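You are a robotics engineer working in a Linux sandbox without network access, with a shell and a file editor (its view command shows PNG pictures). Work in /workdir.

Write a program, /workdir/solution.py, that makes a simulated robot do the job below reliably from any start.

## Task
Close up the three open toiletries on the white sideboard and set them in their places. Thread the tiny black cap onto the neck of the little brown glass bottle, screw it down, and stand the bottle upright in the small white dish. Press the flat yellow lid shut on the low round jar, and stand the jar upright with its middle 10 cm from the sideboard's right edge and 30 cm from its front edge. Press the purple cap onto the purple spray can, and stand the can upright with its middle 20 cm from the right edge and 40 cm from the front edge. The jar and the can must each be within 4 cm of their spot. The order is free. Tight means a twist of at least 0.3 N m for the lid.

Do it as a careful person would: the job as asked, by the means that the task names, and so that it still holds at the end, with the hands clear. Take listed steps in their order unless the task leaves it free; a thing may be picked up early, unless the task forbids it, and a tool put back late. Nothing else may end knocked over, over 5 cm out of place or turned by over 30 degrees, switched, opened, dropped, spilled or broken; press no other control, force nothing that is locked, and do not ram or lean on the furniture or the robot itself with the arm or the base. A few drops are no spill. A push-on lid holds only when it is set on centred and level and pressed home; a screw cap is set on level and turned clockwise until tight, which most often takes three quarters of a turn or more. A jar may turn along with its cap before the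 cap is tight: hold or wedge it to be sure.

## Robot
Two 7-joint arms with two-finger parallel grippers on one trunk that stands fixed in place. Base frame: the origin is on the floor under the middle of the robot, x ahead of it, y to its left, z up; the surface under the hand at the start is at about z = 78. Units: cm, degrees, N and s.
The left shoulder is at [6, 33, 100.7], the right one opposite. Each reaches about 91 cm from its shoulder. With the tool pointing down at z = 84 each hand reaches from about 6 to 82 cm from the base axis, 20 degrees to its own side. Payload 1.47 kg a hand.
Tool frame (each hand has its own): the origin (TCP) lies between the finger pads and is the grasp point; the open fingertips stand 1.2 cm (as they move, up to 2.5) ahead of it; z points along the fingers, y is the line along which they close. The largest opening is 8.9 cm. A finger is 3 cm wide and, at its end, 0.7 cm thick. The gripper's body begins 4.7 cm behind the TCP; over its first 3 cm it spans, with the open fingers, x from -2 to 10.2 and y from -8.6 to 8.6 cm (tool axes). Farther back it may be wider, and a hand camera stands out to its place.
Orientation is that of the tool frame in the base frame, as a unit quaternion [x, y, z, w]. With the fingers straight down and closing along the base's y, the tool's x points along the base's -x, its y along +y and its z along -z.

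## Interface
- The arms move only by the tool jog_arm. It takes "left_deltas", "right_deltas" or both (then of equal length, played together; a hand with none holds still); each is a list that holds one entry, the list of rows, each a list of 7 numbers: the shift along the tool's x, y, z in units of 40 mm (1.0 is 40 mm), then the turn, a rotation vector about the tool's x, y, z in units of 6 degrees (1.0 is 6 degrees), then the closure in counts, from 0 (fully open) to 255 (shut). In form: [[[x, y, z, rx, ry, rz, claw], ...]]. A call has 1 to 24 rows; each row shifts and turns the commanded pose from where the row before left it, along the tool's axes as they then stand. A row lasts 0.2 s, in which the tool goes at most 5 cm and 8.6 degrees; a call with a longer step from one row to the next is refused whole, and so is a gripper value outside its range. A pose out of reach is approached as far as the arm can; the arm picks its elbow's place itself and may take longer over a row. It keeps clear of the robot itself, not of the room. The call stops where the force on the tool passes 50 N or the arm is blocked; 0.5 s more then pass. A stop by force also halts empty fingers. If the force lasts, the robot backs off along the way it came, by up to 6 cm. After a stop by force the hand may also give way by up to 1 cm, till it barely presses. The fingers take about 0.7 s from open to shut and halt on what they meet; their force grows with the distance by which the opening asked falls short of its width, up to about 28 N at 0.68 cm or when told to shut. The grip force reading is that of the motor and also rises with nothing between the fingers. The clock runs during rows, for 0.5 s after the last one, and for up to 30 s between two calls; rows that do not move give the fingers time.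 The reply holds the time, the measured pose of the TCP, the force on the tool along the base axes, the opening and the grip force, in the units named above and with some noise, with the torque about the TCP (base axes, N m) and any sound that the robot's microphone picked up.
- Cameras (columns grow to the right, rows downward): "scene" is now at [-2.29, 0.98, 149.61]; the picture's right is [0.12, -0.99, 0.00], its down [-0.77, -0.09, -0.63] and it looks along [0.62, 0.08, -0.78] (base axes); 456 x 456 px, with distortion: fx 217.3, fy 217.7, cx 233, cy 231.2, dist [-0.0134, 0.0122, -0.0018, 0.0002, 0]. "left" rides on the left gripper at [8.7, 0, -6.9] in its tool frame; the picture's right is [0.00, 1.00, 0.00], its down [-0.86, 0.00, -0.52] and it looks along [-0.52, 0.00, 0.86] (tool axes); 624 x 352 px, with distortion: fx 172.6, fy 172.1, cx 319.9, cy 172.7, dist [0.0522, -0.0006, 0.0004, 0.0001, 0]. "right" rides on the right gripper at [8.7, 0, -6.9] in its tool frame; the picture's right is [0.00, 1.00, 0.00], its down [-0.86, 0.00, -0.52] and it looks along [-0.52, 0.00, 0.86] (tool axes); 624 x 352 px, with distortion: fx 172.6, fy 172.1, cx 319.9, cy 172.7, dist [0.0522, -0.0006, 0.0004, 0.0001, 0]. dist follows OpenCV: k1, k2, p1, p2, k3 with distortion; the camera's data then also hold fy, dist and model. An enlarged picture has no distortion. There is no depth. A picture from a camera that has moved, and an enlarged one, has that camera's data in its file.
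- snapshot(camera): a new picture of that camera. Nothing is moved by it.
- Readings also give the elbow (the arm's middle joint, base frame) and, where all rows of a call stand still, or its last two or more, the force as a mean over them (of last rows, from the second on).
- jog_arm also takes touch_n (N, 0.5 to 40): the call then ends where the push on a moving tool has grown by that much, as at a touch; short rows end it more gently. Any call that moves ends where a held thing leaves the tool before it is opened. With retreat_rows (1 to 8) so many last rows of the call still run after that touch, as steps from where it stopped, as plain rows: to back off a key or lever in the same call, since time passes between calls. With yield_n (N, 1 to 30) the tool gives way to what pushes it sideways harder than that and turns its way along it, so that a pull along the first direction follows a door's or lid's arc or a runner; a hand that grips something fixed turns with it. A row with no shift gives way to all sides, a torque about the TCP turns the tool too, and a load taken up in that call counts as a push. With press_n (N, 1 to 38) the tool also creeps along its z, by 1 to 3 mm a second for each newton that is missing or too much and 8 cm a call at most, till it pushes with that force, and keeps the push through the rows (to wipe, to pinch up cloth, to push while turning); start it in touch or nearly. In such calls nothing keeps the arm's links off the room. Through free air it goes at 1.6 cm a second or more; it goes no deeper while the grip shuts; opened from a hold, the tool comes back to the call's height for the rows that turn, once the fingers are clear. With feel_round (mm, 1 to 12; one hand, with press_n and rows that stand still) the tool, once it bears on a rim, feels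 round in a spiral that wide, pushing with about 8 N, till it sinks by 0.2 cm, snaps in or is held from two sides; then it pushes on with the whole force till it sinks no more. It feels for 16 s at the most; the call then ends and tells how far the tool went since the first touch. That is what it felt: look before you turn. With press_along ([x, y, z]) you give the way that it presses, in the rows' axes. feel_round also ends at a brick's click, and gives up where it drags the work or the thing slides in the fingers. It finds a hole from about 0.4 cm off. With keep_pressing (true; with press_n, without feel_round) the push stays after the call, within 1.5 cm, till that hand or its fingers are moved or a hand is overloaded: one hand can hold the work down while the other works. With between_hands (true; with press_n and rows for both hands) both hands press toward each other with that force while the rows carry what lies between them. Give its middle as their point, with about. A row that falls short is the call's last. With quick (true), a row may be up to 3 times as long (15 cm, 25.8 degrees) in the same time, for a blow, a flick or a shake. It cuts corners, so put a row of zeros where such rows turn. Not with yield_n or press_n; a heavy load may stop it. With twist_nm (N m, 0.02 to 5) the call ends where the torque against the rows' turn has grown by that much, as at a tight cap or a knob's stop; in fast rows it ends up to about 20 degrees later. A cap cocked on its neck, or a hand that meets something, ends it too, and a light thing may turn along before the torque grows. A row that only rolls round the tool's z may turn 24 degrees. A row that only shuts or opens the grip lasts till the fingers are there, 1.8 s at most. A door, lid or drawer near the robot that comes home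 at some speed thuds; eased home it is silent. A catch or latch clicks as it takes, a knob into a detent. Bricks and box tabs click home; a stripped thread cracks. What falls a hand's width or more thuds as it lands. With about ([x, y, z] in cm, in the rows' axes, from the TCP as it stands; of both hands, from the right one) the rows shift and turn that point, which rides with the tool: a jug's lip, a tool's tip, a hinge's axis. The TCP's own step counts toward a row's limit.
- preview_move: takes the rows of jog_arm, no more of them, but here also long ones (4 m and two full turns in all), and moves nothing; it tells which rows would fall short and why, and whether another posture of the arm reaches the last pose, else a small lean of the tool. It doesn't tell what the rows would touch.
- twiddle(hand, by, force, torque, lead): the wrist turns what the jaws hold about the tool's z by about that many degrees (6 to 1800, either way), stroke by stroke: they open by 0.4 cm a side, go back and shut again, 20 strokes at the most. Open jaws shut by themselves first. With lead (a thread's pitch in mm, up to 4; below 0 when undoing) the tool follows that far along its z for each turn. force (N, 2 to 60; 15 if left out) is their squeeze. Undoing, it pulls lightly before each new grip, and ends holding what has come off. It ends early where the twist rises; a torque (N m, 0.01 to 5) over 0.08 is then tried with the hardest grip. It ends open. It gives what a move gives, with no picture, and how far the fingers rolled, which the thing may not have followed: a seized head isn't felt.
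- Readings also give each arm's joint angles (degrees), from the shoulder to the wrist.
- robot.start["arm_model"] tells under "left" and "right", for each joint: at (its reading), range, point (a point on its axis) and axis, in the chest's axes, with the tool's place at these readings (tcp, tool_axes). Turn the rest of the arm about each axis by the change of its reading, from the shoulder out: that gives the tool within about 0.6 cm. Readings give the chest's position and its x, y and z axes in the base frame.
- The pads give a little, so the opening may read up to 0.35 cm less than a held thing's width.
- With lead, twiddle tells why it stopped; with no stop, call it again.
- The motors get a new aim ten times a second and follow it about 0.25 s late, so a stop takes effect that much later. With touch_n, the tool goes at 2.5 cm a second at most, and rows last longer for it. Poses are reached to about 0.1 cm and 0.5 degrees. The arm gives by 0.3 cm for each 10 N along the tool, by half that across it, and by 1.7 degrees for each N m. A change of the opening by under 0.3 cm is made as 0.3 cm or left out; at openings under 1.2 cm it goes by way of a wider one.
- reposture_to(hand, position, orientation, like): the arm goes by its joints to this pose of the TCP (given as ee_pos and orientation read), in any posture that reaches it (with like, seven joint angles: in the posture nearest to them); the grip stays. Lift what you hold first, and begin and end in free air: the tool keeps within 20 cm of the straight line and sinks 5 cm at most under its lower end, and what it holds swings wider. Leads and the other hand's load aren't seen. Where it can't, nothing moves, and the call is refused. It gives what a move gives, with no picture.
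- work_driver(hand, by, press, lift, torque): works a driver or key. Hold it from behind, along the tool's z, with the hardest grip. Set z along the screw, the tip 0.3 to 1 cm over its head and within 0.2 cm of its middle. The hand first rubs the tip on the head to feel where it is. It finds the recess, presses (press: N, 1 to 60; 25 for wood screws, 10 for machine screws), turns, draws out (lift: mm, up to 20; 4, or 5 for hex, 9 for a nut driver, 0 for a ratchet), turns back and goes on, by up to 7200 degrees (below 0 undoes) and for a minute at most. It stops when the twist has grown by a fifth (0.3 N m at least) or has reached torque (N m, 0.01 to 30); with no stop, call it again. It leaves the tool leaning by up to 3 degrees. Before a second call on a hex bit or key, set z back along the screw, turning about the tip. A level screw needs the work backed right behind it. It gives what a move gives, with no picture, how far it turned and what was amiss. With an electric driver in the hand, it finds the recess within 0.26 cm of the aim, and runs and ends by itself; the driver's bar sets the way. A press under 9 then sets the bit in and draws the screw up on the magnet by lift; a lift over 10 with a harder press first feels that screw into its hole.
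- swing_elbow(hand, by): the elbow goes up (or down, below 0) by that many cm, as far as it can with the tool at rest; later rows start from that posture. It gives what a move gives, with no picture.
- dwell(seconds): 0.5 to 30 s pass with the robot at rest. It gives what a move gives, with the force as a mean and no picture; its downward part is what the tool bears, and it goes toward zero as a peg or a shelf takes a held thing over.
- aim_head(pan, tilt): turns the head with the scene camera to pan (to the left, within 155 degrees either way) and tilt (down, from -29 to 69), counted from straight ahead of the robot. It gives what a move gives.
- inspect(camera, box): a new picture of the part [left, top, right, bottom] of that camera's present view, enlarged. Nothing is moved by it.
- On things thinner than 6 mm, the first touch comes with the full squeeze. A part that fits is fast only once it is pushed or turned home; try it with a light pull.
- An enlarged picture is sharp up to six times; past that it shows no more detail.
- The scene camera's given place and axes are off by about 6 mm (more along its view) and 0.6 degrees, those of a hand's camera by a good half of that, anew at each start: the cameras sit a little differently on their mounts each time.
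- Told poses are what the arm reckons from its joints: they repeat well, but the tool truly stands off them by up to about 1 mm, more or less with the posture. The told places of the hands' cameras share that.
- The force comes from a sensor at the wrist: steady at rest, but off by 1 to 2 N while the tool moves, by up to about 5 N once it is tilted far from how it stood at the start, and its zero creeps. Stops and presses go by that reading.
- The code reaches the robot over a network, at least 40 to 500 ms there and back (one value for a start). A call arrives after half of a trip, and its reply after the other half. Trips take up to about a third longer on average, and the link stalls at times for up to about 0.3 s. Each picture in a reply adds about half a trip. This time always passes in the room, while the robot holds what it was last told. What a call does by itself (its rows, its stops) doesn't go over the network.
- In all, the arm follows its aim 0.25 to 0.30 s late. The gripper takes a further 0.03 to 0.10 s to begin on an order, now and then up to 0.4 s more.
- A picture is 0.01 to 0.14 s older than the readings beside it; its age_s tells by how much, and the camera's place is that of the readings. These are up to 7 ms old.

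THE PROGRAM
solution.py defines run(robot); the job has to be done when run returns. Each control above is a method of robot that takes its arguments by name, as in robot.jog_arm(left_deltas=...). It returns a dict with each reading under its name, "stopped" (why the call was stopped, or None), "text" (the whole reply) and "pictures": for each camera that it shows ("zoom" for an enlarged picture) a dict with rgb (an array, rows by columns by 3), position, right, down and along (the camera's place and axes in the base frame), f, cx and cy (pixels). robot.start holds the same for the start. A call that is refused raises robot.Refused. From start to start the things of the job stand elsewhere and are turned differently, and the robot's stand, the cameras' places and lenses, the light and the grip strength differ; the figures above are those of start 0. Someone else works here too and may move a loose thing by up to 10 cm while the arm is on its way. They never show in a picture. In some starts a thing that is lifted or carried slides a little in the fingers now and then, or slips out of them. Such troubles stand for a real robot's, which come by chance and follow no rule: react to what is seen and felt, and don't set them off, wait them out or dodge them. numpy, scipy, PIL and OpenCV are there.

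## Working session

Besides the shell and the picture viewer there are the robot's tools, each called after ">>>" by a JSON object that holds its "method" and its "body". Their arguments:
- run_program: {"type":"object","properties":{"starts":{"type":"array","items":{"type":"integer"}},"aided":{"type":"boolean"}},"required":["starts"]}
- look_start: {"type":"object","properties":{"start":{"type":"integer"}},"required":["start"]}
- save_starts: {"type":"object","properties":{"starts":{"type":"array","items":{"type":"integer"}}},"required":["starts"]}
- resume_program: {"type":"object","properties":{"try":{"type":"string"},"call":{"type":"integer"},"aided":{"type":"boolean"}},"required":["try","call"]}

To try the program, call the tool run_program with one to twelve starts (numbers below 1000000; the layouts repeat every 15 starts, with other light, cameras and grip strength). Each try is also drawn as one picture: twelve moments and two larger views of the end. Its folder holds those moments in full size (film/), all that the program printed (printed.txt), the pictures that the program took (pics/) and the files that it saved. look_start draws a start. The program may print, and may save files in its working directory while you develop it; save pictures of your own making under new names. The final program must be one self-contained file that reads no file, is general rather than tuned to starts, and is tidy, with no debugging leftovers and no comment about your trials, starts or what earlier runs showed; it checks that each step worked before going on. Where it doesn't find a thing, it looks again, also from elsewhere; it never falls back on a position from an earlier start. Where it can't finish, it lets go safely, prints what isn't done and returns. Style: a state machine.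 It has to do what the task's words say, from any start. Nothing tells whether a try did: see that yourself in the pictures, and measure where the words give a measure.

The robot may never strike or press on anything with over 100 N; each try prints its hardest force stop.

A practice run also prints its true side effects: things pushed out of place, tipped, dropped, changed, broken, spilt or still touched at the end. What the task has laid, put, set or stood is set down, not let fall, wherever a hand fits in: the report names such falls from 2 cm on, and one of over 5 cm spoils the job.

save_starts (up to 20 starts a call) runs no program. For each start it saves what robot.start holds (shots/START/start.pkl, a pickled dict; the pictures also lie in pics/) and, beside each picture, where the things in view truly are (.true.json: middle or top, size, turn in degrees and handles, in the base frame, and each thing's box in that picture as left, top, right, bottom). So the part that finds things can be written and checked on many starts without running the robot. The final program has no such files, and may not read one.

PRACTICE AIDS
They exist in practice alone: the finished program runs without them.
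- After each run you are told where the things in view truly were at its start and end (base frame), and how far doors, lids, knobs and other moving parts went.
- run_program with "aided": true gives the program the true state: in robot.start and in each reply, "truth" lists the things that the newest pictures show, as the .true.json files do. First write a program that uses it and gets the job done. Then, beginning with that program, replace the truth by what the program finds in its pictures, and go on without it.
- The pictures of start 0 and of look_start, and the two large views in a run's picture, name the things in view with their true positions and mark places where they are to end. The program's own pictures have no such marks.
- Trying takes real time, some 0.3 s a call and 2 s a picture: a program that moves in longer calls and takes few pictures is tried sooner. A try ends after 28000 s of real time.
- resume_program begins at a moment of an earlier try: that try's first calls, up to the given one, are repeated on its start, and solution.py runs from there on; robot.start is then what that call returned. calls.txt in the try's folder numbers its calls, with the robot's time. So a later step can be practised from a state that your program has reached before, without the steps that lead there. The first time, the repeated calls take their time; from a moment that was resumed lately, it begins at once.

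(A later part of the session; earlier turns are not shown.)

```bash
cd /workdir && ls -la . dev dev/parts runs && cat dev/parts/p0_head.py dev/parts/p1_things.py dev/parts/p2_arm.py
```

```text
.:
total 76
drwxr-xr-x  8 agent agent  4096 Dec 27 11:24 .
drwxr-xr-x 22 root  root   4096 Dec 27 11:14 ..
drwxr-xr-x  3 agent agent  4096 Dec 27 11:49 dev
-rw-r--r--  1 agent agent   803 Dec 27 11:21 mont.py
drwxr-xr-x  2 agent agent  4096 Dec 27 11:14 pics
drwxr-xr-x 11 agent agent  4096 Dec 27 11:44 runs
drwxr-xr-x 22 agent agent  4096 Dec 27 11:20 shots
-rw-r--r--  1 agent agent 36607 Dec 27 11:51 solution.py
drwxr-xr-x  3 agent agent  4096 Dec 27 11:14 start0
-rw-r--r--  1 agent agent   962 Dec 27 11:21 summ.py
drwxr-xr-x  2 agent agent  4096 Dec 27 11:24 view

dev:
total 80
drwxr-xr-x 3 agent agent 4096 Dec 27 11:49 .
drwxr-xr-x 8 agent agent 4096 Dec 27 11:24 ..
-rw-r--r-- 1 agent agent 1332 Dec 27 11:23 e1.py
-rw-r--r-- 1 agent agent 3030 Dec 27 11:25 e2.py
-rw-r--r-- 1 agent agent 2001 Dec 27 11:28 e3.py
-rw-r--r-- 1 agent agent  859 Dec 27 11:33 e4.py
-rw-r--r-- 1 agent agent 1873 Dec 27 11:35 e5.py
-rw-r--r-- 1 agent agent  424 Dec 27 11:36 e6.py
-rw-r--r-- 1 agent agent 1408 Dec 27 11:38 e7.py
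-rw-r--r-- 1 agent agent  786 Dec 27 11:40 e8.py
-rw-r--r-- 1 agent agent  850 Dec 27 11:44 e9.py
-rw-r--r-- 1 agent agent 1013 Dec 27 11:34 grid.py
-rw-r--r-- 1 agent agent 1466 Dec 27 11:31 kin.py
-rw-r--r-- 1 agent agent 4628 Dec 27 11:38 lib0.py
drwxr-xr-x 2 agent agent 4096 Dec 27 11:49 parts
-rw-r--r-- 1 agent agent 1031 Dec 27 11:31 t_kin.py
-rw-r--r-- 1 agent agent  715 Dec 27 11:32 t_kin2.py
-rw-r--r-- 1 agent agent 1434 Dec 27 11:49 t_plan.py
-rw-r--r-- 1 agent agent  677 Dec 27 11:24 tile.py

dev/parts:
total 56
drwxr-xr-x 2 agent agent  4096 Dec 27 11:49 .
drwxr-xr-x 3 agent agent  4096 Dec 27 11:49 ..
-rw-r--r-- 1 agent agent   935 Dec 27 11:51 p0_head.py
-rw-r--r-- 1 agent agent  1991 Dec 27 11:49 p1_things.py
-rw-r--r-- 1 agent agent  7853 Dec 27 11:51 p2_arm.py
-rw-r--r-- 1 agent agent  3921 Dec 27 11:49 p3_truth.py
-rw-r--r-- 1 agent agent 12403 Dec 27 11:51 p4_plan.py
-rw-r--r-- 1 agent agent  9504 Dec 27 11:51 p5_job.py

runs:
total 44
drwxr-xr-x 11 agent agent 4096 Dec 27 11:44 .
drwxr-xr-x  8 agent agent 4096 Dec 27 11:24 ..
drwxr-xr-x  4 agent agent 4096 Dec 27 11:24 002_start0
drwxr-xr-x  4 agent agent 4096 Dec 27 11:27 003_start0
drwxr-xr-x  4 agent agent 4096 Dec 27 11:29 004_start0
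drwxr-xr-x  4 agent agent 4096 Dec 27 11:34 005_start0
drwxr-xr-x  4 agent agent 4096 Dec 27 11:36 006_start7
drwxr-xr-x  4 agent agent 4096 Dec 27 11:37 007_start7
drwxr-xr-x  4 agent agent 4096 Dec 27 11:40 008_start7
drwxr-xr-x  4 agent agent 4096 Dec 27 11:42 009_start7
drwxr-xr-x  4 agent agent 4096 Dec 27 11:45 010_start7
"""Closes the bottle, the jar and the spray can on the sideboard and stands them in their places.

A state machine (class Job) picks the next step that can be done, looks at the thing again just before
touching it, and checks every step by sight, sound or feel.  Units: cm, degrees, N; base frame.
"""
import enum
import functools
import itertools
import math
from dataclasses import dataclass, replace

import cv2
import numpy as np
from scipy import ndimage, optimize
from scipy.spatial.transform import Rotation

TOP = 78.0                  # height of the sideboard's top
TRAVEL_Z = TOP + 22.0       # an empty hand at this height clears everything on it
SPOTS = {"jar": (30.0, 10.0), "can": (40.0, 20.0)}      # from the front edge, from the right edge
LID_OF = {"jar": "yellow lid", "can": "purple cap", "bottle": "black cap"}
UP = np.array([0.0, 0.0, 1.0])


class Trouble(Exception):
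    """A step did not go as expected."""


# ---------------------------------------------------------------------------------------------- things

@dataclass(frozen=True)
class Shape:
    """A round thing standing upright."""
    radius: float
    height: float
    width: float            # between the pads, where it is gripped
    grip: float             # height of the fingertips over its foot when it is gripped from above


SHAPES = {
    "yellow lid": Shape(3.6, 1.0, 7.2, 0.15),
    "purple cap": Shape(2.4, 4.3, 4.7, 1.0),
    "black cap": Shape(1.2, 1.8, 2.35, 0.25),
    "jar": Shape(3.2, 4.9, 6.4, 2.2),
    "can": Shape(2.4, 15.4, 4.8, 9.8),
    "bottle": Shape(1.6, 8.0, 3.15, 2.6),
    "dish": Shape(5.5, 2.4, 11.0, 0.0),
    "closed jar": Shape(3.6, 5.3, 7.2, 2.6),
    "closed can": Shape(2.4, 16.6, 4.8, 10.8),
    "closed bottle": Shape(1.6, 8.4, 3.15, 2.8),
}
SEAT = {"jar": 4.3, "can": 12.3, "bottle": 6.6}     # height of the lid's lower edge when it is home
DISH_FLOOR = 1.1


@dataclass
class Thing:
    name: str
    xy: np.ndarray = None       # None while it has not been found
    foot: float = TOP
    closed: bool = False
    placed: bool = False

    @property
    def kind(self):
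        return "closed " + self.name if self.closed else self.name

    @property
    def shape(self):
        return SHAPES[self.kind]

    @property
    def base(self):
        return np.array([*self.xy, self.foot])


@dataclass
class Board:
    """The sideboard's top: its front right corner, its axes, and the low clutter on it."""
    corner: np.ndarray
    inward: np.ndarray          # from the front edge to the back
    depth: float
    clutter: np.ndarray         # rows of x, y, radius, top

    @property
    def axes(self):
        return np.array([self.inward, [-self.inward[1], self.inward[0]]])

    def spot(self, from_front, from_right):
        return self.corner + np.array([from_front, from_right]) @ self.axes

    def local(self, xy):
        return (np.asarray(xy) - self.corner) @ self.axes.T


# ------------------------------------------------------------------------------------------------ arms

FULL_OPENING = 8.87
SHUT = 255


@dataclass(frozen=True)
class Pose:
    """A tool pose: fingers down, leant by tilt about their closing line, then turned by yaw about z."""
    pos: np.ndarray
    yaw: float
    tilt: float = 0.0

    @property
    def axes(self):
        cy, sy, ct, st = (f(math.radians(a)) for a in (self.yaw, self.tilt) for f in (math.cos, math.sin))
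        return np.array([[-cy * ct, -sy, cy * st], [-sy * ct, cy, sy * st], [-st, 0.0, -ct]])

    def moved(self, shift):
        return replace(self, pos=self.pos + shift)

    def at_height(self, z):
        return replace(self, pos=np.array([*self.pos[:2], z]))

    def toward(self, other, share):
        return Pose(*(a + (b - a) * share for a, b in
                      ((self.pos, other.pos), (self.yaw, other.yaw), (self.tilt, other.tilt))))


def tip_reach(opening):
    """How far the fingertips stand ahead of the TCP."""
    return float(np.interp(opening, [0, 1.9, 3.3, 4.7, 6.1, 7.5, 8.87], [2.45, 2.54, 2.48, 2.36, 2.09, 1.73, 1.21]))


class Link:
    """The robot, with its newest readings and the sounds heard since they were last cleared."""

    def __init__(self, robot):
        self.robot = robot
        self.reading = robot.start
        self.heard = ""

    def call(self, control, **arguments):
        try:
            reply = getattr(self.robot, control)(**arguments)
        except self.robot.Refused as refusal:
            raise Trouble(f"{control} was refused: {refusal}") from None
        if "left_ee_pos" in reply:
            self.reading = reply
        self.heard += " " + str(reply.get("heard", ""))
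        return reply


class Arm:
    """One arm.  Keeps the pose last commanded, since jog_arm takes steps from there."""

    WRIST_BACK, WRIST_OFFSET, LONGEST = 24.7, 7.6, 64.0

    def __init__(self, link, side):
        self.link, self.side = link, side
        self.sign = 1 if side == "left" else -1
        start = link.robot.start
        self.shoulder = np.array(start["chest position"]) + start["arm_model"][side]["point"][0]
        self.claw = 0
        self.held = None            # the Thing in the fingers
        self.held_at = None         # the middle of its foot, in tool axes
        self.mount = np.zeros(6)    # correction to the told pose of the hand's camera
        self.aim_pos, self.aim_axes = self.measured()
        self.pose = Pose(self.aim_pos, 0.0)
        self.adopt_reading()
        spin = self.read("joint angles")[6] + 180
        self.pose = replace(self.pose, yaw=self.pose.yaw + 360 * round(
            (self.bearing(self.aim_pos) + self.sign * spin - self.pose.yaw) / 360))

    def read(self, name):
        return self.link.reading[f"{self.side}_{name}"]

    def measured(self):
        return np.array(self.read("ee_pos"), float), Rotation.from_quat(self.read("orientation")).as_matrix()

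    def adopt_reading(self):
        """Takes the measured pose for the commanded one, as the robot does after a stop."""
        self.aim_pos, self.aim_axes = self.measured()
        axes = self.aim_axes
        yaw = math.degrees(math.atan2(-axes[0, 1], axes[1, 1]))
        yaw += 360 * round((self.pose.yaw - yaw) / 360)
        self.pose = Pose(self.aim_pos, yaw, math.degrees(math.atan2(-axes[2, 0], -axes[2, 2])))

    def bearing(self, pos):
        return math.degrees(math.atan2(pos[1] - self.shoulder[1], pos[0] - self.shoulder[0]))

    def pose_at(self, pos, spin, tilt=0.0):
        """The pose whose last joint is spin degrees from where the camera faces the arm's own shoulder."""
        return Pose(np.array(pos, float), self.bearing(pos) + self.sign * spin, tilt)

    def wrist(self, pose):
        """Where the forearm ends when the tool has this pose."""
        along = pose.axes[:, 2]
        back = pose.pos - self.WRIST_BACK * along
        inward = self.shoulder - back - (self.shoulder - back) @ along * along
        return back + self.WRIST_OFFSET * inward / np.linalg.norm(inward)

    def stretch(self, pose):
        return float(np.linalg.norm(self.wrist(pose) - self.shoulder))

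    def reaches(self, pose):
        return 24.0 < self.stretch(pose) < self.LONGEST

    def jog(self, rows, **options):
        return self.link.call("jog_arm", **{f"{self.side}_deltas": [rows]}, **options)

    def move(self, *path, step=4.0, turn=8.0, **options):
        """Goes through the poses in straight lines.  True if a stop that was asked for ended the move."""
        poses, last = [], self.pose
        for pose in path:
            swing = math.hypot(pose.yaw - last.yaw, pose.tilt - last.tilt)
            count = max(1, math.ceil(max(np.linalg.norm(pose.pos - last.pos) / step, swing / turn)))
            poses += [last.toward(pose, (i + 1) / count) for i in range(count)]
            last = pose
        for first in range(0, len(poses), 24):
            rows, pos, axes = [], self.aim_pos, self.aim_axes
            for pose in poses[first:first + 24]:
                spin = Rotation.from_matrix(axes.T @ pose.axes).as_rotvec(degrees=True)
                rows.append([*(axes.T @ (pose.pos - pos) / 4.0).tolist(), *(spin / 6.0).tolist(), self.claw])
                pos, axes = pose.pos, pose.axes
            stopped = self.jog(rows, **options)["stopped"]
            self.pose, self.aim_pos, self.aim_axes = pose, pos, axes
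            short = np.linalg.norm(self.measured()[0] - pos)
            if stopped or short > 0.5 or "press_n" in options:
                self.adopt_reading()
            self.check_hold()
            if stopped and "as was asked" in stopped:
                return True
            if stopped or (short > 0.5 and "press_n" not in options):
                raise Trouble(f"the {self.side} arm did not get there: {stopped or 'it fell short'}")
        return False

    def press(self, force, rows=5, **options):
        reply = self.jog([[0.0] * 6 + [self.claw]] * rows, press_n=force, **options)
        self.adopt_reading()
        self.check_hold()
        return reply

    def set_claw(self, claw):
        self.claw = claw
        self.jog([[0.0] * 6 + [claw]])

    def open_to(self, opening):
        self.held = None
        self.set_claw(int(np.clip(round(SHUT * (1 - opening / FULL_OPENING)), 0, SHUT)))

    def grip(self, thing):
        self.set_claw(SHUT)
        if abs(self.read("opening") - thing.shape.width) > 0.35:
            raise Trouble(f"the fingers closed to {self.read('opening')} cm on the {thing.name}")
        pos, axes = self.measured()
        self.held, self.held_at = thing, axes.T @ (thing.base - pos) * [1, 0, 1]

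    def check_hold(self):
        if self.held and self.read("opening") < self.held.shape.width - 0.6:
            thing, self.held = self.held, None
            thing.xy = None
            raise Trouble(f"the {thing.name} left the fingers")

    def pose_for(self, foot, like):
        """The pose, turned as like, that brings the held thing's foot to the given point."""
        return replace(like, pos=np.asarray(foot) - like.axes @ self.held_at)

    def travel(self, goal):
        """Empty-handed: up, across and down.  The hand turns at the end that is nearer its shoulder."""
        here = self.pose.at_height(max(self.pose.pos[2], TRAVEL_Z))
        there = goal.at_height(max(goal.pos[2], TRAVEL_Z))
        nearer = np.linalg.norm(here.pos - self.shoulder) < np.linalg.norm(there.pos - self.shoulder)
        middle = here.toward(there, 0.3 if nearer else 0.7)
        turned = there if nearer else here
        self.move(here, replace(turned, pos=middle.pos), there, goal)

    def park(self):
        rest = self.pose_at(self.shoulder + [27.0, 6.0 * self.sign, 10.0], 150.0)
        if np.linalg.norm(self.pose.pos - rest.pos) > 2:
            self.travel(rest)
```

```bash
cd /workdir && cat dev/parts/p3_truth.py dev/parts/p4_plan.py
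```

```text
import pickle
def _project(pic, P):
    d = np.atleast_2d(P) - pic['position']
    x = d @ pic['right'] / (d @ pic['along']); y = d @ pic['down'] / (d @ pic['along'])
    if pic.get('dist') is not None:
        k1, k2, p1, p2, k3 = pic['dist']; r2 = x * x + y * y
        g = 1 + k1 * r2 + k2 * r2 ** 2 + k3 * r2 ** 3
        x, y = x * g + 2 * p1 * x * y + p2 * (r2 + 2 * x * x), y * g + p1 * (r2 + 2 * y * y) + 2 * p2 * x * y
    return np.stack([pic['cx'] + pic['f'] * x, pic['cy'] + pic.get('fy', pic['f']) * y], -1)
def _truth(rep):
    out = {}
    for t in rep.get('truth', []):
        if 'size' not in t: continue
        n = t['name']
        if n == 'lid':
            s = sorted(t['size'])
            n = 'yellow lid' if s[-1] > 6.5 else 'purple cap' if s[-1] > 4 else 'black cap'
        else: n = n.split()[-1]
        out.setdefault(n, t)
    return out
class Eyes:
    def __init__(s, link):
        s.link = link; s.n = 0; s.T = _truth(link.robot.start); s.told = dict(link.robot.start['pictures']); s.start = link.robot.start
    def note(s):
        for n, t in _truth(s.link.reading).items(): s.T[n] = t
    def shoot(s, cam, pts, tag, arm=None):
        if arm:
            p0 = np.array(s.start[cam + '_ee_pos']); R0 = Rotation.from_quat(s.start[cam + '_orientation']).as_matrix()
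            p, R = arm.measured(); M = R @ R0.T; c = s.start['pictures'][cam]
            pic = dict(c, position=p + M @ (c['position'] - p0), right=M @ c['right'], down=M @ c['down'], along=M @ c['along'])
        else: pic = s.told[cam]
        H, W = pic['rgb'].shape[:2]
        uv = _project(pic, pts); lo = np.clip(uv.min(0), 0, [W - 20, H - 20]); hi = np.clip(uv.max(0), 20, [W, H])
        rep = s.link.call('inspect', camera=cam, box=[int(lo[0]), int(lo[1]), int(hi[0]), int(hi[1])])
        s.note(); s.n += 1
        d = dict(rep['pictures']['zoom']); d['truth'] = dict(s.T); d['fresh'] = list(_truth(rep)); d['read'] = {k: v for k, v in rep.items() if k not in ('pictures', 'truth')}; d['cam'] = cam
        pickle.dump(d, open(f'{s.n:03d}_{tag}.pkl'.replace(' ', ''), 'wb'))
    def survey(s, things):
        s.link.call('aim_head', pan=0, tilt=52)
        s.told['scene'] = s.link.call('snapshot', camera='scene')['pictures']['scene']; s.note()
        s.shoot('scene', np.array([[x, y, 78] for x in (28, 105) for y in (-42, 42)]), 'scene')
        for n, t in things.items(): t.xy = np.array(s.T[n]['centre'][:2])
        top = s.T['top']['top'] if 'top' in s.T else [68, 45]
        corner = np.array([top[0] - 33.2, top[1] - 75.])
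        clutter = np.array([[corner[0] + a, corner[1] + b, 3, 82.5] for a in np.arange(27, 49, 3) for b in (64, 78.6)])
        return Board(corner, np.array([1., 0]), 66.4, clutter)
    def cloud(s, foot, shape, m):
        return np.array([foot + [a * (shape.radius + m), b * (shape.radius + m), z] for a in (-1, 1) for b in (-1, 1) for z in (0, shape.height)])
    def sight(s, arm, thing, tag):
        s.shoot(arm.side, s.cloud(thing.base, thing.shape, 8 if tag == 'high' else 1.5), f'{tag}_{thing.kind}', arm)
        t = s.T[thing.name]
        if t['tilt'] > 10: raise Trouble(f'{thing.name} tipped {t}')
        thing.xy = np.array(t['centre'][:2])
    def held(s, arm, tag):
        p, R = arm.measured()
        if arm.held.name in LID_OF.values() and tag in ('taken', 'view') or tag == 'carried':
            s.shoot(arm.side, s.cloud(p + R @ arm.held_at, arm.held.shape, 1.0), f'held{tag}_{arm.held.kind}', arm)
        s.note(); t = s.T[arm.held.name]
        h = {'yellow lid': 0.95}.get(arm.held.name, SHAPES[arm.held.name].height)
        at = R.T @ (np.array(t['centre']) - [0, 0, h / 2] - p)
        if np.abs(at - arm.held_at).max() > 0.16 or t['tilt'] > 1: print('  SLID', tag, arm.held.name, (at - arm.held_at).round(2), 'tilt', t['tilt'], arm.read('opening'))
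        if tag == 'view' and np.abs(at - arm.held_at).max() > 0.12: arm.held_at = at
# -------------------------------------------------------------------------------------------- planning

HOLD_YAW, HOLD_TILT, HOLD_HEIGHT, HOLD_AHEAD = 90.0, -80.0, 4.5, 1.2    # the hand that steadies the bottle
SCREW_YAW, SCREW_STROKE = -270.0, 60.0      # the screwing hand keeps its flat side to that hand's camera


def box_points(xs, ys, zs):
    grid = [np.linspace(a, b, max(2, math.ceil((b - a) / 1.5) + 1)) for a, b in (xs, ys, zs)]
    points = np.array(list(itertools.product(*grid)))
    return points[np.any((points == points.min(0)) | (points == points.max(0)), axis=1)]


HAND_BODY = np.vstack([box_points((-2.9, 2.9), (-5.4, 5.4), (-8.0, -4.6)),
                       box_points((-3.8, 3.8), (-5.2, 5.2), (-14.5, -9.5)),
                       box_points((-3.8, 3.8), (-4.5, 4.5), (-28.0, -16.0))[::3],
                       box_points((-5.4, -4.0), (-2.0, 2.0), (-11.6, -7.4)),
                       box_points((7.4, 11.1), (-1.4, 1.4), (-9.4, -5.8)),
                       box_points((4.5, 6.5), (-0.5, 0.5), (-11.0, -9.0))])


@functools.cache
def finger_points(opening):
    inner, tip, knee = opening / 2, tip_reach(opening), 5.6 + 0.34 * opening
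    finger = np.vstack([box_points((-1.5, 1.5), (inner, inner + 0.7), (tip - 1.3, tip)),
                        box_points((-1.5, 1.5), (inner, inner + 1.5), (tip - 5.5, tip - 1.3)),
                        [(x, inner + 1.5 + s * (knee - inner - 1.5), tip - 3.3 - s * 3.6)
                         for x in (-1.2, 1.2) for s in (0.33, 0.67, 1.0)]])
    return np.vstack([finger, finger * [1, -1, 1]])


def gap_to(points, cylinders, enough=3.0):
    """The least distance from the points to upright cylinders (rows of x, y, radius, top), up to enough."""
    low, high = points.min(0) - enough, points.max(0) + enough
    x, y, radius, top = cylinders.T
    near = (x + radius > low[0]) & (x - radius < high[0]) & (y + radius > low[1]) & (y - radius < high[1])
    x, y, radius, top = cylinders[near & (top > low[2])].T
    points = points[points[:, 2] < top.max(initial=0.0) + enough]
    aside = np.hypot(points[:, :1] - x, points[:, 1:2] - y) - radius
    return float(np.maximum(aside, points[:, 2:] - top).min(initial=enough))


def opening_for(thing):
    return min(FULL_OPENING, thing.shape.width + 2.4)


def grip_pose(arm, thing, xy, foot, spin, tilt):
    """The tool pose that has the thing between the middles of the pads."""
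    tip = tip_reach(thing.shape.width)
    pose = arm.pose_at([*xy, foot + thing.shape.grip + 1.5], spin, tilt)
    return pose.moved(-(tip - 1.5) * pose.axes[:, 2])


def holding_pose(xy):
    pose = Pose(np.array([*xy, TOP + HOLD_HEIGHT]), HOLD_YAW, HOLD_TILT)
    return pose.moved(-HOLD_AHEAD * pose.axes[:, 2] * [1, 1, 0])


@dataclass
class Step:
    """One thing to be taken up and either set down or put on its container."""
    thing: Thing
    arm: Arm
    take: Pose
    put: Pose
    target: np.ndarray          # where its foot is to go
    onto: Thing = None          # the container, for a lid
    final: bool = False         # the target is the thing's place


class Planner:
    """Chooses hands, grips, spots and routes that keep clear of everything else."""

    LEAST_GAP, GOOD_GAP = 0.8, 2.5
    TILTS = (0.0, -15.0, -25.0, -35.0, -45.0, -55.0, -62.0)

    def __init__(self, arms, things, board):
        self.arms, self.things, self.board = arms, things, board

    def cylinders(self, *but):
        rows = [[*t.xy, t.shape.radius, t.foot + t.shape.height] for t in self.things.values()
                if t.xy is not None and not any(t is other for other in but)]
        return np.vstack([np.reshape(rows, (-1, 4)), self.board.clutter])

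    def hand_gap(self, arm, pose, opening, cylinders):
        """The room round the hand and the forearm at this pose."""
        hand = pose.pos + np.vstack([HAND_BODY, finger_points(opening)]) @ pose.axes.T
        to_wall = self.board.depth - self.board.local(hand[:, :2])[:, 0].max()
        wrist = arm.wrist(pose)
        forearm = wrist + np.linspace(0, 0.6, 12)[:, None] * (arm.shoulder - wrist)
        return min(gap_to(hand, cylinders), gap_to(forearm, cylinders, 9.0) - 6.0, to_wall)

    def room_at(self, xy, thing, *but):
        radius = thing.shape.radius
        return gap_to(np.array([[*xy, TOP]]), self.cylinders(thing, *but), radius + 5.0) - radius

    def best_grip(self, arm, thing, xy, foot, tilt, *but):
        """(merit, pose) of the best way to have the thing in the fingers at this point, or None."""
        cylinders = self.cylinders(thing, *but)
        found = []
        for spin in np.arange(45.0, 316.0, 15.0):
            pose = grip_pose(arm, thing, xy, foot, spin, tilt)
            if arm.reaches(pose) and arm.reaches(pose.at_height(TRAVEL_Z)):
                gap = self.hand_gap(arm, pose, opening_for(thing), cylinders)
                strain = max(arm.stretch(pose), arm.stretch(pose.at_height(TRAVEL_Z)), 60.0) - 60.0
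                if gap >= self.LEAST_GAP:
                    found.append((min(gap, self.GOOD_GAP) - abs(spin - 180) / 200 - strain / 4, pose))
        return max(found, key=lambda f: f[0], default=None)

    def transfer(self, thing, target, *but, onto=None, arms=None, final=False):
        """The best step that takes the thing to the target, or None."""
        found = []
        for arm in arms or self.arms:
            for tilt in (0.0,) if onto else self.TILTS:
                put = self.best_grip(arm, thing, target[:2], target[2], tilt, *but)
                take = put and self.best_grip(arm, thing, thing.xy, thing.foot, tilt)
                if take:
                    found.append((take[0] + put[0] + tilt / 30 - arm.stretch(put[1]) / 100,
                                  Step(thing, arm, take[1], put[1], np.array(target), onto, final)))
        return max(found, key=lambda f: f[0], default=(0, None))[1]

    def close(self, container):
        lid = self.things[LID_OF[container.name]]
        seat = container.base + SEAT[container.name] * UP
        if container.name != "bottle":
            return self.transfer(lid, seat, container, onto=container)
        step = self.can_screw_at(container.xy) and self.transfer(lid, seat, container, onto=container,
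                                                                 arms=self.arms[1:])
        return replace(step, put=replace(step.put, yaw=SCREW_YAW)) if step else None

    def can_screw_at(self, xy):
        """Whether both hands have room at a bottle standing here."""
        bottle, cap = self.things["bottle"], self.things["black cap"]
        from_front = self.board.local(xy)[0]
        if not (42.0 <= xy[0] <= 58.0 and -10.0 <= xy[1] <= 10.0 and from_front > 6.0):
            return False
        left, right = self.arms
        others = self.cylinders(bottle, cap)
        hold = holding_pose(xy)
        forearm = hold.pos + box_points((-14.0, 4.0), (18.0, 34.0), (5.0, 8.0))
        screws = [Pose(np.array([*xy, TOP + 9.0]), SCREW_YAW + s * SCREW_STROKE) for s in (-0.5, 0.0, 0.5)]
        return min(gap_to(forearm, others), self.hand_gap(left, hold, opening_for(bottle), others),
                   *(self.hand_gap(right, pose, 3.5, others) for pose in screws)) > 1.5

    def place_of(self, container):
        if container.name == "bottle":
            return self.things["dish"].base + DISH_FLOOR * UP
        return np.array([*self.board.spot(*SPOTS[container.name]), TOP])

    def place(self, container):
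        target = self.place_of(container)
        but = [self.things["dish"]] if container.name == "bottle" else []
        for shift in ((0, 0), (-1.5, 0), (0, -1.5), (0, 1.5), (1.5, 0))[:1 if but else None]:
            if self.room_at(target[:2] + shift, container, *but) > 1.0:
                step = self.transfer(container, target + [*shift, 0], final=True)
                if step and not self.blocks_others(container, step.target[:2]):
                    return step
        return None

    def blocks_others(self, container, xy):
        """Whether the container, standing here, would leave the hands no room at another one's place."""
        home, container.xy = container.xy, xy
        others = [self.things[name] for name in LID_OF if name != container.name]
        loose = [t for t in self.things.values() if t is not container and not t.placed and t.name != "dish"]

        def can_be_placed(other):
            target, closed = self.place_of(other), replace(other, closed=True)
            return any(self.best_grip(arm, closed, target[:2], target[2], tilt, *loose)
                       for tilt in self.TILTS for arm in self.arms)

        blocked = not all(other.placed or can_be_placed(other) for other in others)
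        container.xy = home
        return blocked

    def shift(self, thing, useful):
        """A step that takes the thing to the nearest free spot for which useful() then holds, or None."""
        home = thing.xy
        places = [self.place_of(self.things[name])[:2] for name in SPOTS if name != thing.name]
        spots = [self.board.spot(a, b) for a in np.arange(9.0, 40.0, 3.0) for b in np.arange(12.0, 64.0, 3.0)]
        spots = [xy for xy in spots if np.linalg.norm(xy - home) > 2.0 and self.room_at(xy, thing) > 1.5
                 and min(np.linalg.norm(xy - place) for place in places) > 12.0]
        spots.sort(key=lambda xy: np.linalg.norm(xy - home) - 6 * self.room_at(xy, thing))
        for xy in spots:
            thing.xy = xy
            good = useful()
            thing.xy = home
            step = good and self.transfer(thing, [*xy, TOP])
            if step:
                return step
        return None

    def next_step(self):
        """The next thing that can be done, else a move that makes room for one, else None."""
        can, jar, bottle = (self.things[name] for name in ("can", "jar", "bottle"))
        pending = [c for c in (can, jar, bottle) if not c.placed]
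        for container in pending:
            step = self.advance(container)
            if step:
                return step
        for container in pending:
            lid = self.things.get(LID_OF[container.name])
            movable = [lid] if container.closed else [container, lid]
            for thing in [t for t in movable + [c for c in pending if c is not container] if t]:
                step = self.graspable(thing) and self.shift(thing, lambda: self.advance(container))
                if step:
                    return step
        for thing in pending:
            step = self.graspable(thing) and self.shift(thing, lambda: True)
            if step:
                return step
        return None

    def advance(self, container):
        return self.place(container) if container.closed else self.close(container)

    def graspable(self, thing):
        return self.transfer(thing, thing.base) is not None

    def route(self, arm, goal, *but):
        """Poses that carry the held thing to above the goal pose, as low as there is room for."""
        thing, start = arm.held, arm.pose
        cylinders = self.cylinders(thing, *but)
        spread = cylinders + [0, 0, thing.shape.radius + 0.7, 0]
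        below = (start.axes @ arm.held_at)[2]
        across = np.cross(goal.pos - start.pos, UP)
        across /= max(np.linalg.norm(across), 1e-6)

        def clear(a, b):
            count = 2 + int(max(np.linalg.norm(b.pos - a.pos) / 2, abs(b.yaw - a.yaw) / 10))
            for share in np.linspace(0, 1, count):
                pose = a.toward(b, share)
                foot = pose.pos + pose.axes @ arm.held_at
                if (self.board.local(foot[:2]).min() < 4.0 or not arm.reaches(pose)
                        or gap_to(foot[None], spread) < 0.3
                        or self.hand_gap(arm, pose, thing.shape.width, cylinders) < self.LEAST_GAP):
                    return False
            return True

        for height in (1.4, 3.6, 6.5, 9.5, 18.0):
            z = max(TOP + height - below, start.pos[2] + 1.2)
            a, b = start.at_height(z), goal.at_height(z)
            for aside in (0, 5, -5, 10, -10, 16, -16):
                middle = a.toward(b, 0.5).moved(across * aside)
                for via in (middle, replace(middle, yaw=a.yaw), replace(middle, yaw=b.yaw)):
                    if clear(a, via) and clear(via, b):
                        return [a, via, b]
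        raise Trouble(f"there is no clear way for the {thing.name}")
```

```bash
cd /workdir && cat dev/parts/p5_job.py; cat dev/tile.py; cat dev/t_plan.py
```

```text
# ------------------------------------------------------------------------------------------------- job

class State(enum.Enum):
    SURVEY = enum.auto()
    CALIBRATE = enum.auto()
    CHOOSE = enum.auto()
    APPROACH = enum.auto()
    TAKE = enum.auto()
    CARRY = enum.auto()
    SET_DOWN = enum.auto()
    STEADY_BOTTLE = enum.auto()
    SET_LID_ON = enum.auto()
    PRESS_LID = enum.auto()
    SCREW_CAP = enum.auto()
    RECOVER = enum.auto()
    FINISH = enum.auto()


class Job:
    """The state machine.  Each state is the method of its name and returns the next state."""

    MOST_TROUBLES = 12
    TIGHT = 0.42            # N m

    def __init__(self, robot):
        self.link = Link(robot)
        self.left, self.right = self.arms = [Arm(self.link, "left"), Arm(self.link, "right")]
        self.things = {name: Thing(name) for name in (*LID_OF, *LID_OF.values(), "dish")}
        self.eyes = Eyes(self.link)
        self.planner = self.step = None
        self.calibrated = False
        self.troubles = 0

    def run(self):
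        state = State.SURVEY
        while state:
            try:
                state = getattr(self, state.name.lower())()
            except Trouble as trouble:
                print(f"{state.name}: {trouble}")
                self.troubles += 1
                state = State.RECOVER if self.troubles < 2 else None

    def survey(self):
        for arm in self.arms:
            arm.park()
        board = self.eyes.survey(self.things)
        self.planner = Planner(self.arms, self.things, board)
        return State.CHOOSE if self.calibrated else State.CALIBRATE

    def calibrate(self):
        lid = self.things["yellow lid"]
        for arm in self.arms:
            for k, (z, spin) in enumerate([(22, 60), (22, 180), (22, 300), (7, 300), (7, 180), (7, 60)]):
                pose = arm.pose_at([*lid.xy, TOP + z], spin)
                if z < 20 and min(self.planner.hand_gap(arm, replace(pose, yaw=y), FULL_OPENING, self.planner.cylinders()) for y in range(0, 360, 20)) < 1:
                    break
                if not arm.reaches(pose): continue
                arm.move(pose) if k else arm.travel(pose)
                self.eyes.sight(arm, lid, f"cal{arm.side}")
            arm.park()
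        self.calibrated = True
        return State.CHOOSE

    def choose(self):
        if all(self.things[name].placed for name in LID_OF):
            return State.FINISH
        self.step = self.planner.next_step()
        if not self.step:
            raise Trouble("no step can be done")
        s = self.step
        print(f"STEP {s.thing.kind} {s.arm.side} take {s.take.pos.round(1)} {s.take.yaw:.0f} {s.take.tilt} put {s.put.pos.round(1)} {s.put.yaw:.0f} t={self.link.reading['time_s']}")
        return State.APPROACH

    def approach(self):
        step, arm, thing = self.step, self.step.arm, self.step.thing
        for other in self.arms:
            if other is not arm:
                other.park()
        arm.open_to(opening_for(thing))
        planned = thing.xy
        arm.travel(step.take.at_height(TRAVEL_Z))
        self.eyes.sight(arm, thing, "high")
        if np.linalg.norm(thing.xy - planned) > 2.0:
            print("MOVED", thing.name, planned, thing.xy)
            return State.SURVEY
        take = step.take.moved([*(thing.xy - planned), 0])
        arm.move(take.moved((thing.shape.height - thing.shape.grip + 3.0) * UP))
        self.eyes.sight(arm, thing, "low")
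        if np.linalg.norm(thing.xy - planned) > 2.0:
            print("MOVED low", thing.name, planned, thing.xy)
            return State.SURVEY
        step.take = step.take.moved([*(thing.xy - planned), 0])
        return State.TAKE

    def take(self):
        step, arm, thing = self.step, self.step.arm, self.step.thing
        arm.move(step.take.at_height(arm.pose.pos[2]))
        if arm.move(step.take, step=0.5, touch_n=5):
            raise Trouble(f"the hand met something on its way down to the {thing.name}")
        arm.grip(thing)
        self.eyes.held(arm, "taken")
        return State.CARRY

    def carry(self):
        step, arm = self.step, self.step.arm
        put = arm.pose_for(step.target, step.put)
        if step.onto:
            outward = put.axes[:, 0]
            beside = step.onto.shape.radius + step.thing.shape.radius + 2.0
            put = put.moved(outward * (beside + 5.0) if step.onto.name == "bottle" else -outward * beside)
        path = self.planner.route(arm, put)
        print("  route", [(p.pos.round(1).tolist(), round(p.yaw)) for p in path])
        arm.move(path[0], step=1.0)
        self.eyes.held(arm, "lifted")
        arm.move(*path[1:], step=2.0, turn=6.0)
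        self.eyes.held(arm, "carried")
        if not step.onto:
            return State.SET_DOWN
        return State.STEADY_BOTTLE if step.onto.name == "bottle" else State.SET_LID_ON

    def set_down(self):
        step, arm, thing = self.step, self.step.arm, self.step.thing
        put = arm.pose_for(step.target, step.put)
        if not arm.move(put.moved(-0.8 * UP), step=0.25, touch_n=3):
            raise Trouble(f"the {thing.name} met nothing to stand on")
        print("  down at", (arm.pose.pos - put.pos).round(2))
        thing.xy, thing.foot = step.target[:2], step.target[2]
        arm.open_to(opening_for(thing))
        arm.move(arm.pose.moved((thing.shape.height - thing.shape.grip + 3.0) * UP), step=2.0)
        self.eyes.sight(arm, thing, "set")
        thing.placed = step.final
        return State.CHOOSE

    def steady_bottle(self):
        bottle = self.step.onto
        self.left.open_to(opening_for(bottle))
        self.left.travel(holding_pose(bottle.xy).moved(8.0 * UP))
        self.eyes.sight(self.left, bottle, "hold")
        hold = holding_pose(bottle.xy)
        self.left.move(hold.moved(8.0 * UP))
        if self.left.move(hold, step=0.5, touch_n=6):
            raise Trouble("the left hand met something on its way down to the bottle")
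        self.left.grip(bottle)
        return State.SET_LID_ON

    def set_lid_on(self):
        step, arm, container = self.step, self.step.arm, self.step.onto
        aside, above = {"jar": (5.5, 2.0), "can": (4.0, 1.5), "bottle": (0.0, 3.5)}[container.name]
        view = arm.pose_for(container.base + (container.shape.height + above) * UP, step.put)
        view = view.moved(-aside * view.axes[:, 0])
        arm.move(arm.pose.at_height(max(view.pos[2], arm.pose.pos[2])), view, step=2.0)
        self.eyes.sight(arm, container, "under")
        self.eyes.held(arm, "view")
        home = arm.pose_for(container.base + SEAT[container.name] * UP, step.put)
        arm.move(home.at_height(arm.pose.pos[2]), step=2.0)
        arm.move(home.moved((container.shape.height - SEAT[container.name] + 0.6) * UP), step=1.0)
        arm.move(home.moved(-0.3 * UP), step=0.15, touch_n=3)
        step.put = home
        print("  lid rests at", (arm.pose.pos - home.pos).round(2))
        return State.SCREW_CAP if container.name == "bottle" else State.PRESS_LID

    def press_lid(self):
        step, arm, container = self.step, self.step.arm, self.step.onto
        self.link.heard = ""
        for force in (8, 13, 17):
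            arm.press(force)
            print("  press", force, (arm.pose.pos - step.put.pos).round(2), self.link.heard, arm.read("wrist_force"))
            if "snap" in self.link.heard:
                break
        arm.open_to(opening_for(step.thing))
        arm.move(arm.pose.moved((step.thing.shape.height + 3.0) * UP), step=2.0)
        container.closed = True
        del self.things[step.thing.name]
        self.eyes.sight(arm, container, "closed")
        return State.CHOOSE

    def screw_cap(self):
        step, arm, bottle = self.step, self.step.arm, self.step.onto
        cap = step.thing
        if arm.pose.pos[2] - step.put.pos[2] > 0.8:
            reply = arm.press(8, rows=3, feel_round=3)
            print("  feel", reply["stopped"], (arm.pose.pos - step.put.pos).round(2))
        centre = step.put.at_height(arm.pose.pos[2])
        arm.move(centre)
        turned = 0.0
        for stroke in range(10):
            before = arm.pose
            end = replace(centre, yaw=SCREW_YAW - SCREW_STROKE / 2).at_height(before.pos[2])
            tight = arm.move(end, turn=4.0, press_n=4, twist_nm=self.TIGHT)
            turned += before.yaw - arm.pose.yaw
            print("  stroke", round(turned), (arm.pose.pos - step.put.pos).round(2), arm.read("ft_torque"), arm.read("wrist_force"), tight, self.link.heard)
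            if tight:
                break
            arm.open_to(cap.shape.width + 1.0)
            arm.move(replace(step.put, yaw=SCREW_YAW + SCREW_STROKE / 2).moved(0.2 * UP))
            arm.set_claw(SHUT)
        arm.open_to(cap.shape.width + 1.5)
        arm.move(replace(arm.pose, yaw=SCREW_YAW).moved(6.0 * UP), step=2.0)
        bottle.closed = True
        del self.things[cap.name]
        self.eyes.sight(arm, bottle, "screwed")
        arm.move(arm.pose.moved(12.0 * arm.pose.axes[:, 0]))
        arm.park()
        self.left.open_to(opening_for(bottle))
        self.left.move(self.left.pose.moved(8.0 * UP), step=2.0)
        self.eyes.sight(self.left, bottle, "released")
        return State.CHOOSE

    def recover(self):
        return None

    def finish(self):
        for arm in self.arms:
            arm.park()
        self.eyes.survey(self.things)
        print("done", self.link.reading["time_s"])
        return None


def run(robot):
    Job(robot).run()
import sys,pickle,numpy as np,cv2
out=sys.argv[1]; cols=int(sys.argv[2]); gain=float(sys.argv[3])
ims=[]
for f in sys.argv[4:]:
    im=pickle.load(open(f,'rb'))['rgb'][:,:,::-1].copy() if f.endswith('.pkl') else cv2.imread(f)
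    im=np.clip((im/255.)**(1/gain)*255,0,255).astype(np.uint8)
    cv2.putText(im,f.split('/')[-1].rsplit('.',1)[0],(5,15),0,0.5,(0,255,255),1)
    ims.append(im)
H=max(i.shape[0] for i in ims);W=max(i.shape[1] for i in ims)
ims=[cv2.copyMakeBorder(i,0,H-i.shape[0],0,W-i.shape[1],0) for i in ims]
while len(ims)%cols: ims.append(ims[0]*0)
cv2.imwrite('/workdir/view/'+out+'.png',np.vstack([np.hstack(ims[r:r+cols]) for r in range(0,len(ims),cols)]))
import sys,time,json,pickle
sys.path.insert(0,'/workdir'); from solution import *
class Rb: pass
for s in range(15):
    r=Rb(); r.start=pickle.load(open(f'/workdir/shots/{s}/start.pkl','rb'))
    T={}
    for c in ['scene','right','left']:
        for t in json.load(open(f'/workdir/shots/{s}/pics/000_{c}.true.json'))['things']:
            if 'size' not in t: continue
            n=t['name']; n={2.4:'black cap',4.8:'purple cap',7.2:'yellow lid'}[t['size'][0]] if n=='lid' else n.split()[-1]
            T[n]=t
    link=Link(r); arms=[Arm(link,'left'),Arm(link,'right')]
    things={n:Thing(n,np.array(T[n]['centre'][:2])) for n in (*LID_OF,*LID_OF.values(),'dish')}
    corner=things['yellow lid'].xy-[11.2,20]
    clutter = np.array([[corner[0] + a, corner[1] + b, 3, 82.5] for a in np.arange(27, 49, 3) for b in (64, 78.6)])
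    P=Planner(arms,things,Board(corner,np.array([1.,0]),66.4,clutter))
    out=[]; t0=time.time()
    for i in range(14):
        if all(things[n].placed for n in LID_OF): break
        st=P.next_step()
        if not st: out.append('STUCK'); break
        out.append(f"{st.thing.kind}[{st.arm.side[0]} {st.take.tilt:.0f}]"+('' if st.onto or st.final else f"->{st.target[:2].round()}"))
        if st.onto: st.onto.closed=True; del things[st.thing.name]
        else: st.thing.xy=st.target[:2]; st.thing.foot=st.target[2]; st.thing.placed=st.final
    print(s,'%.1fs'%(time.time()-t0),' | '.join(out))
```

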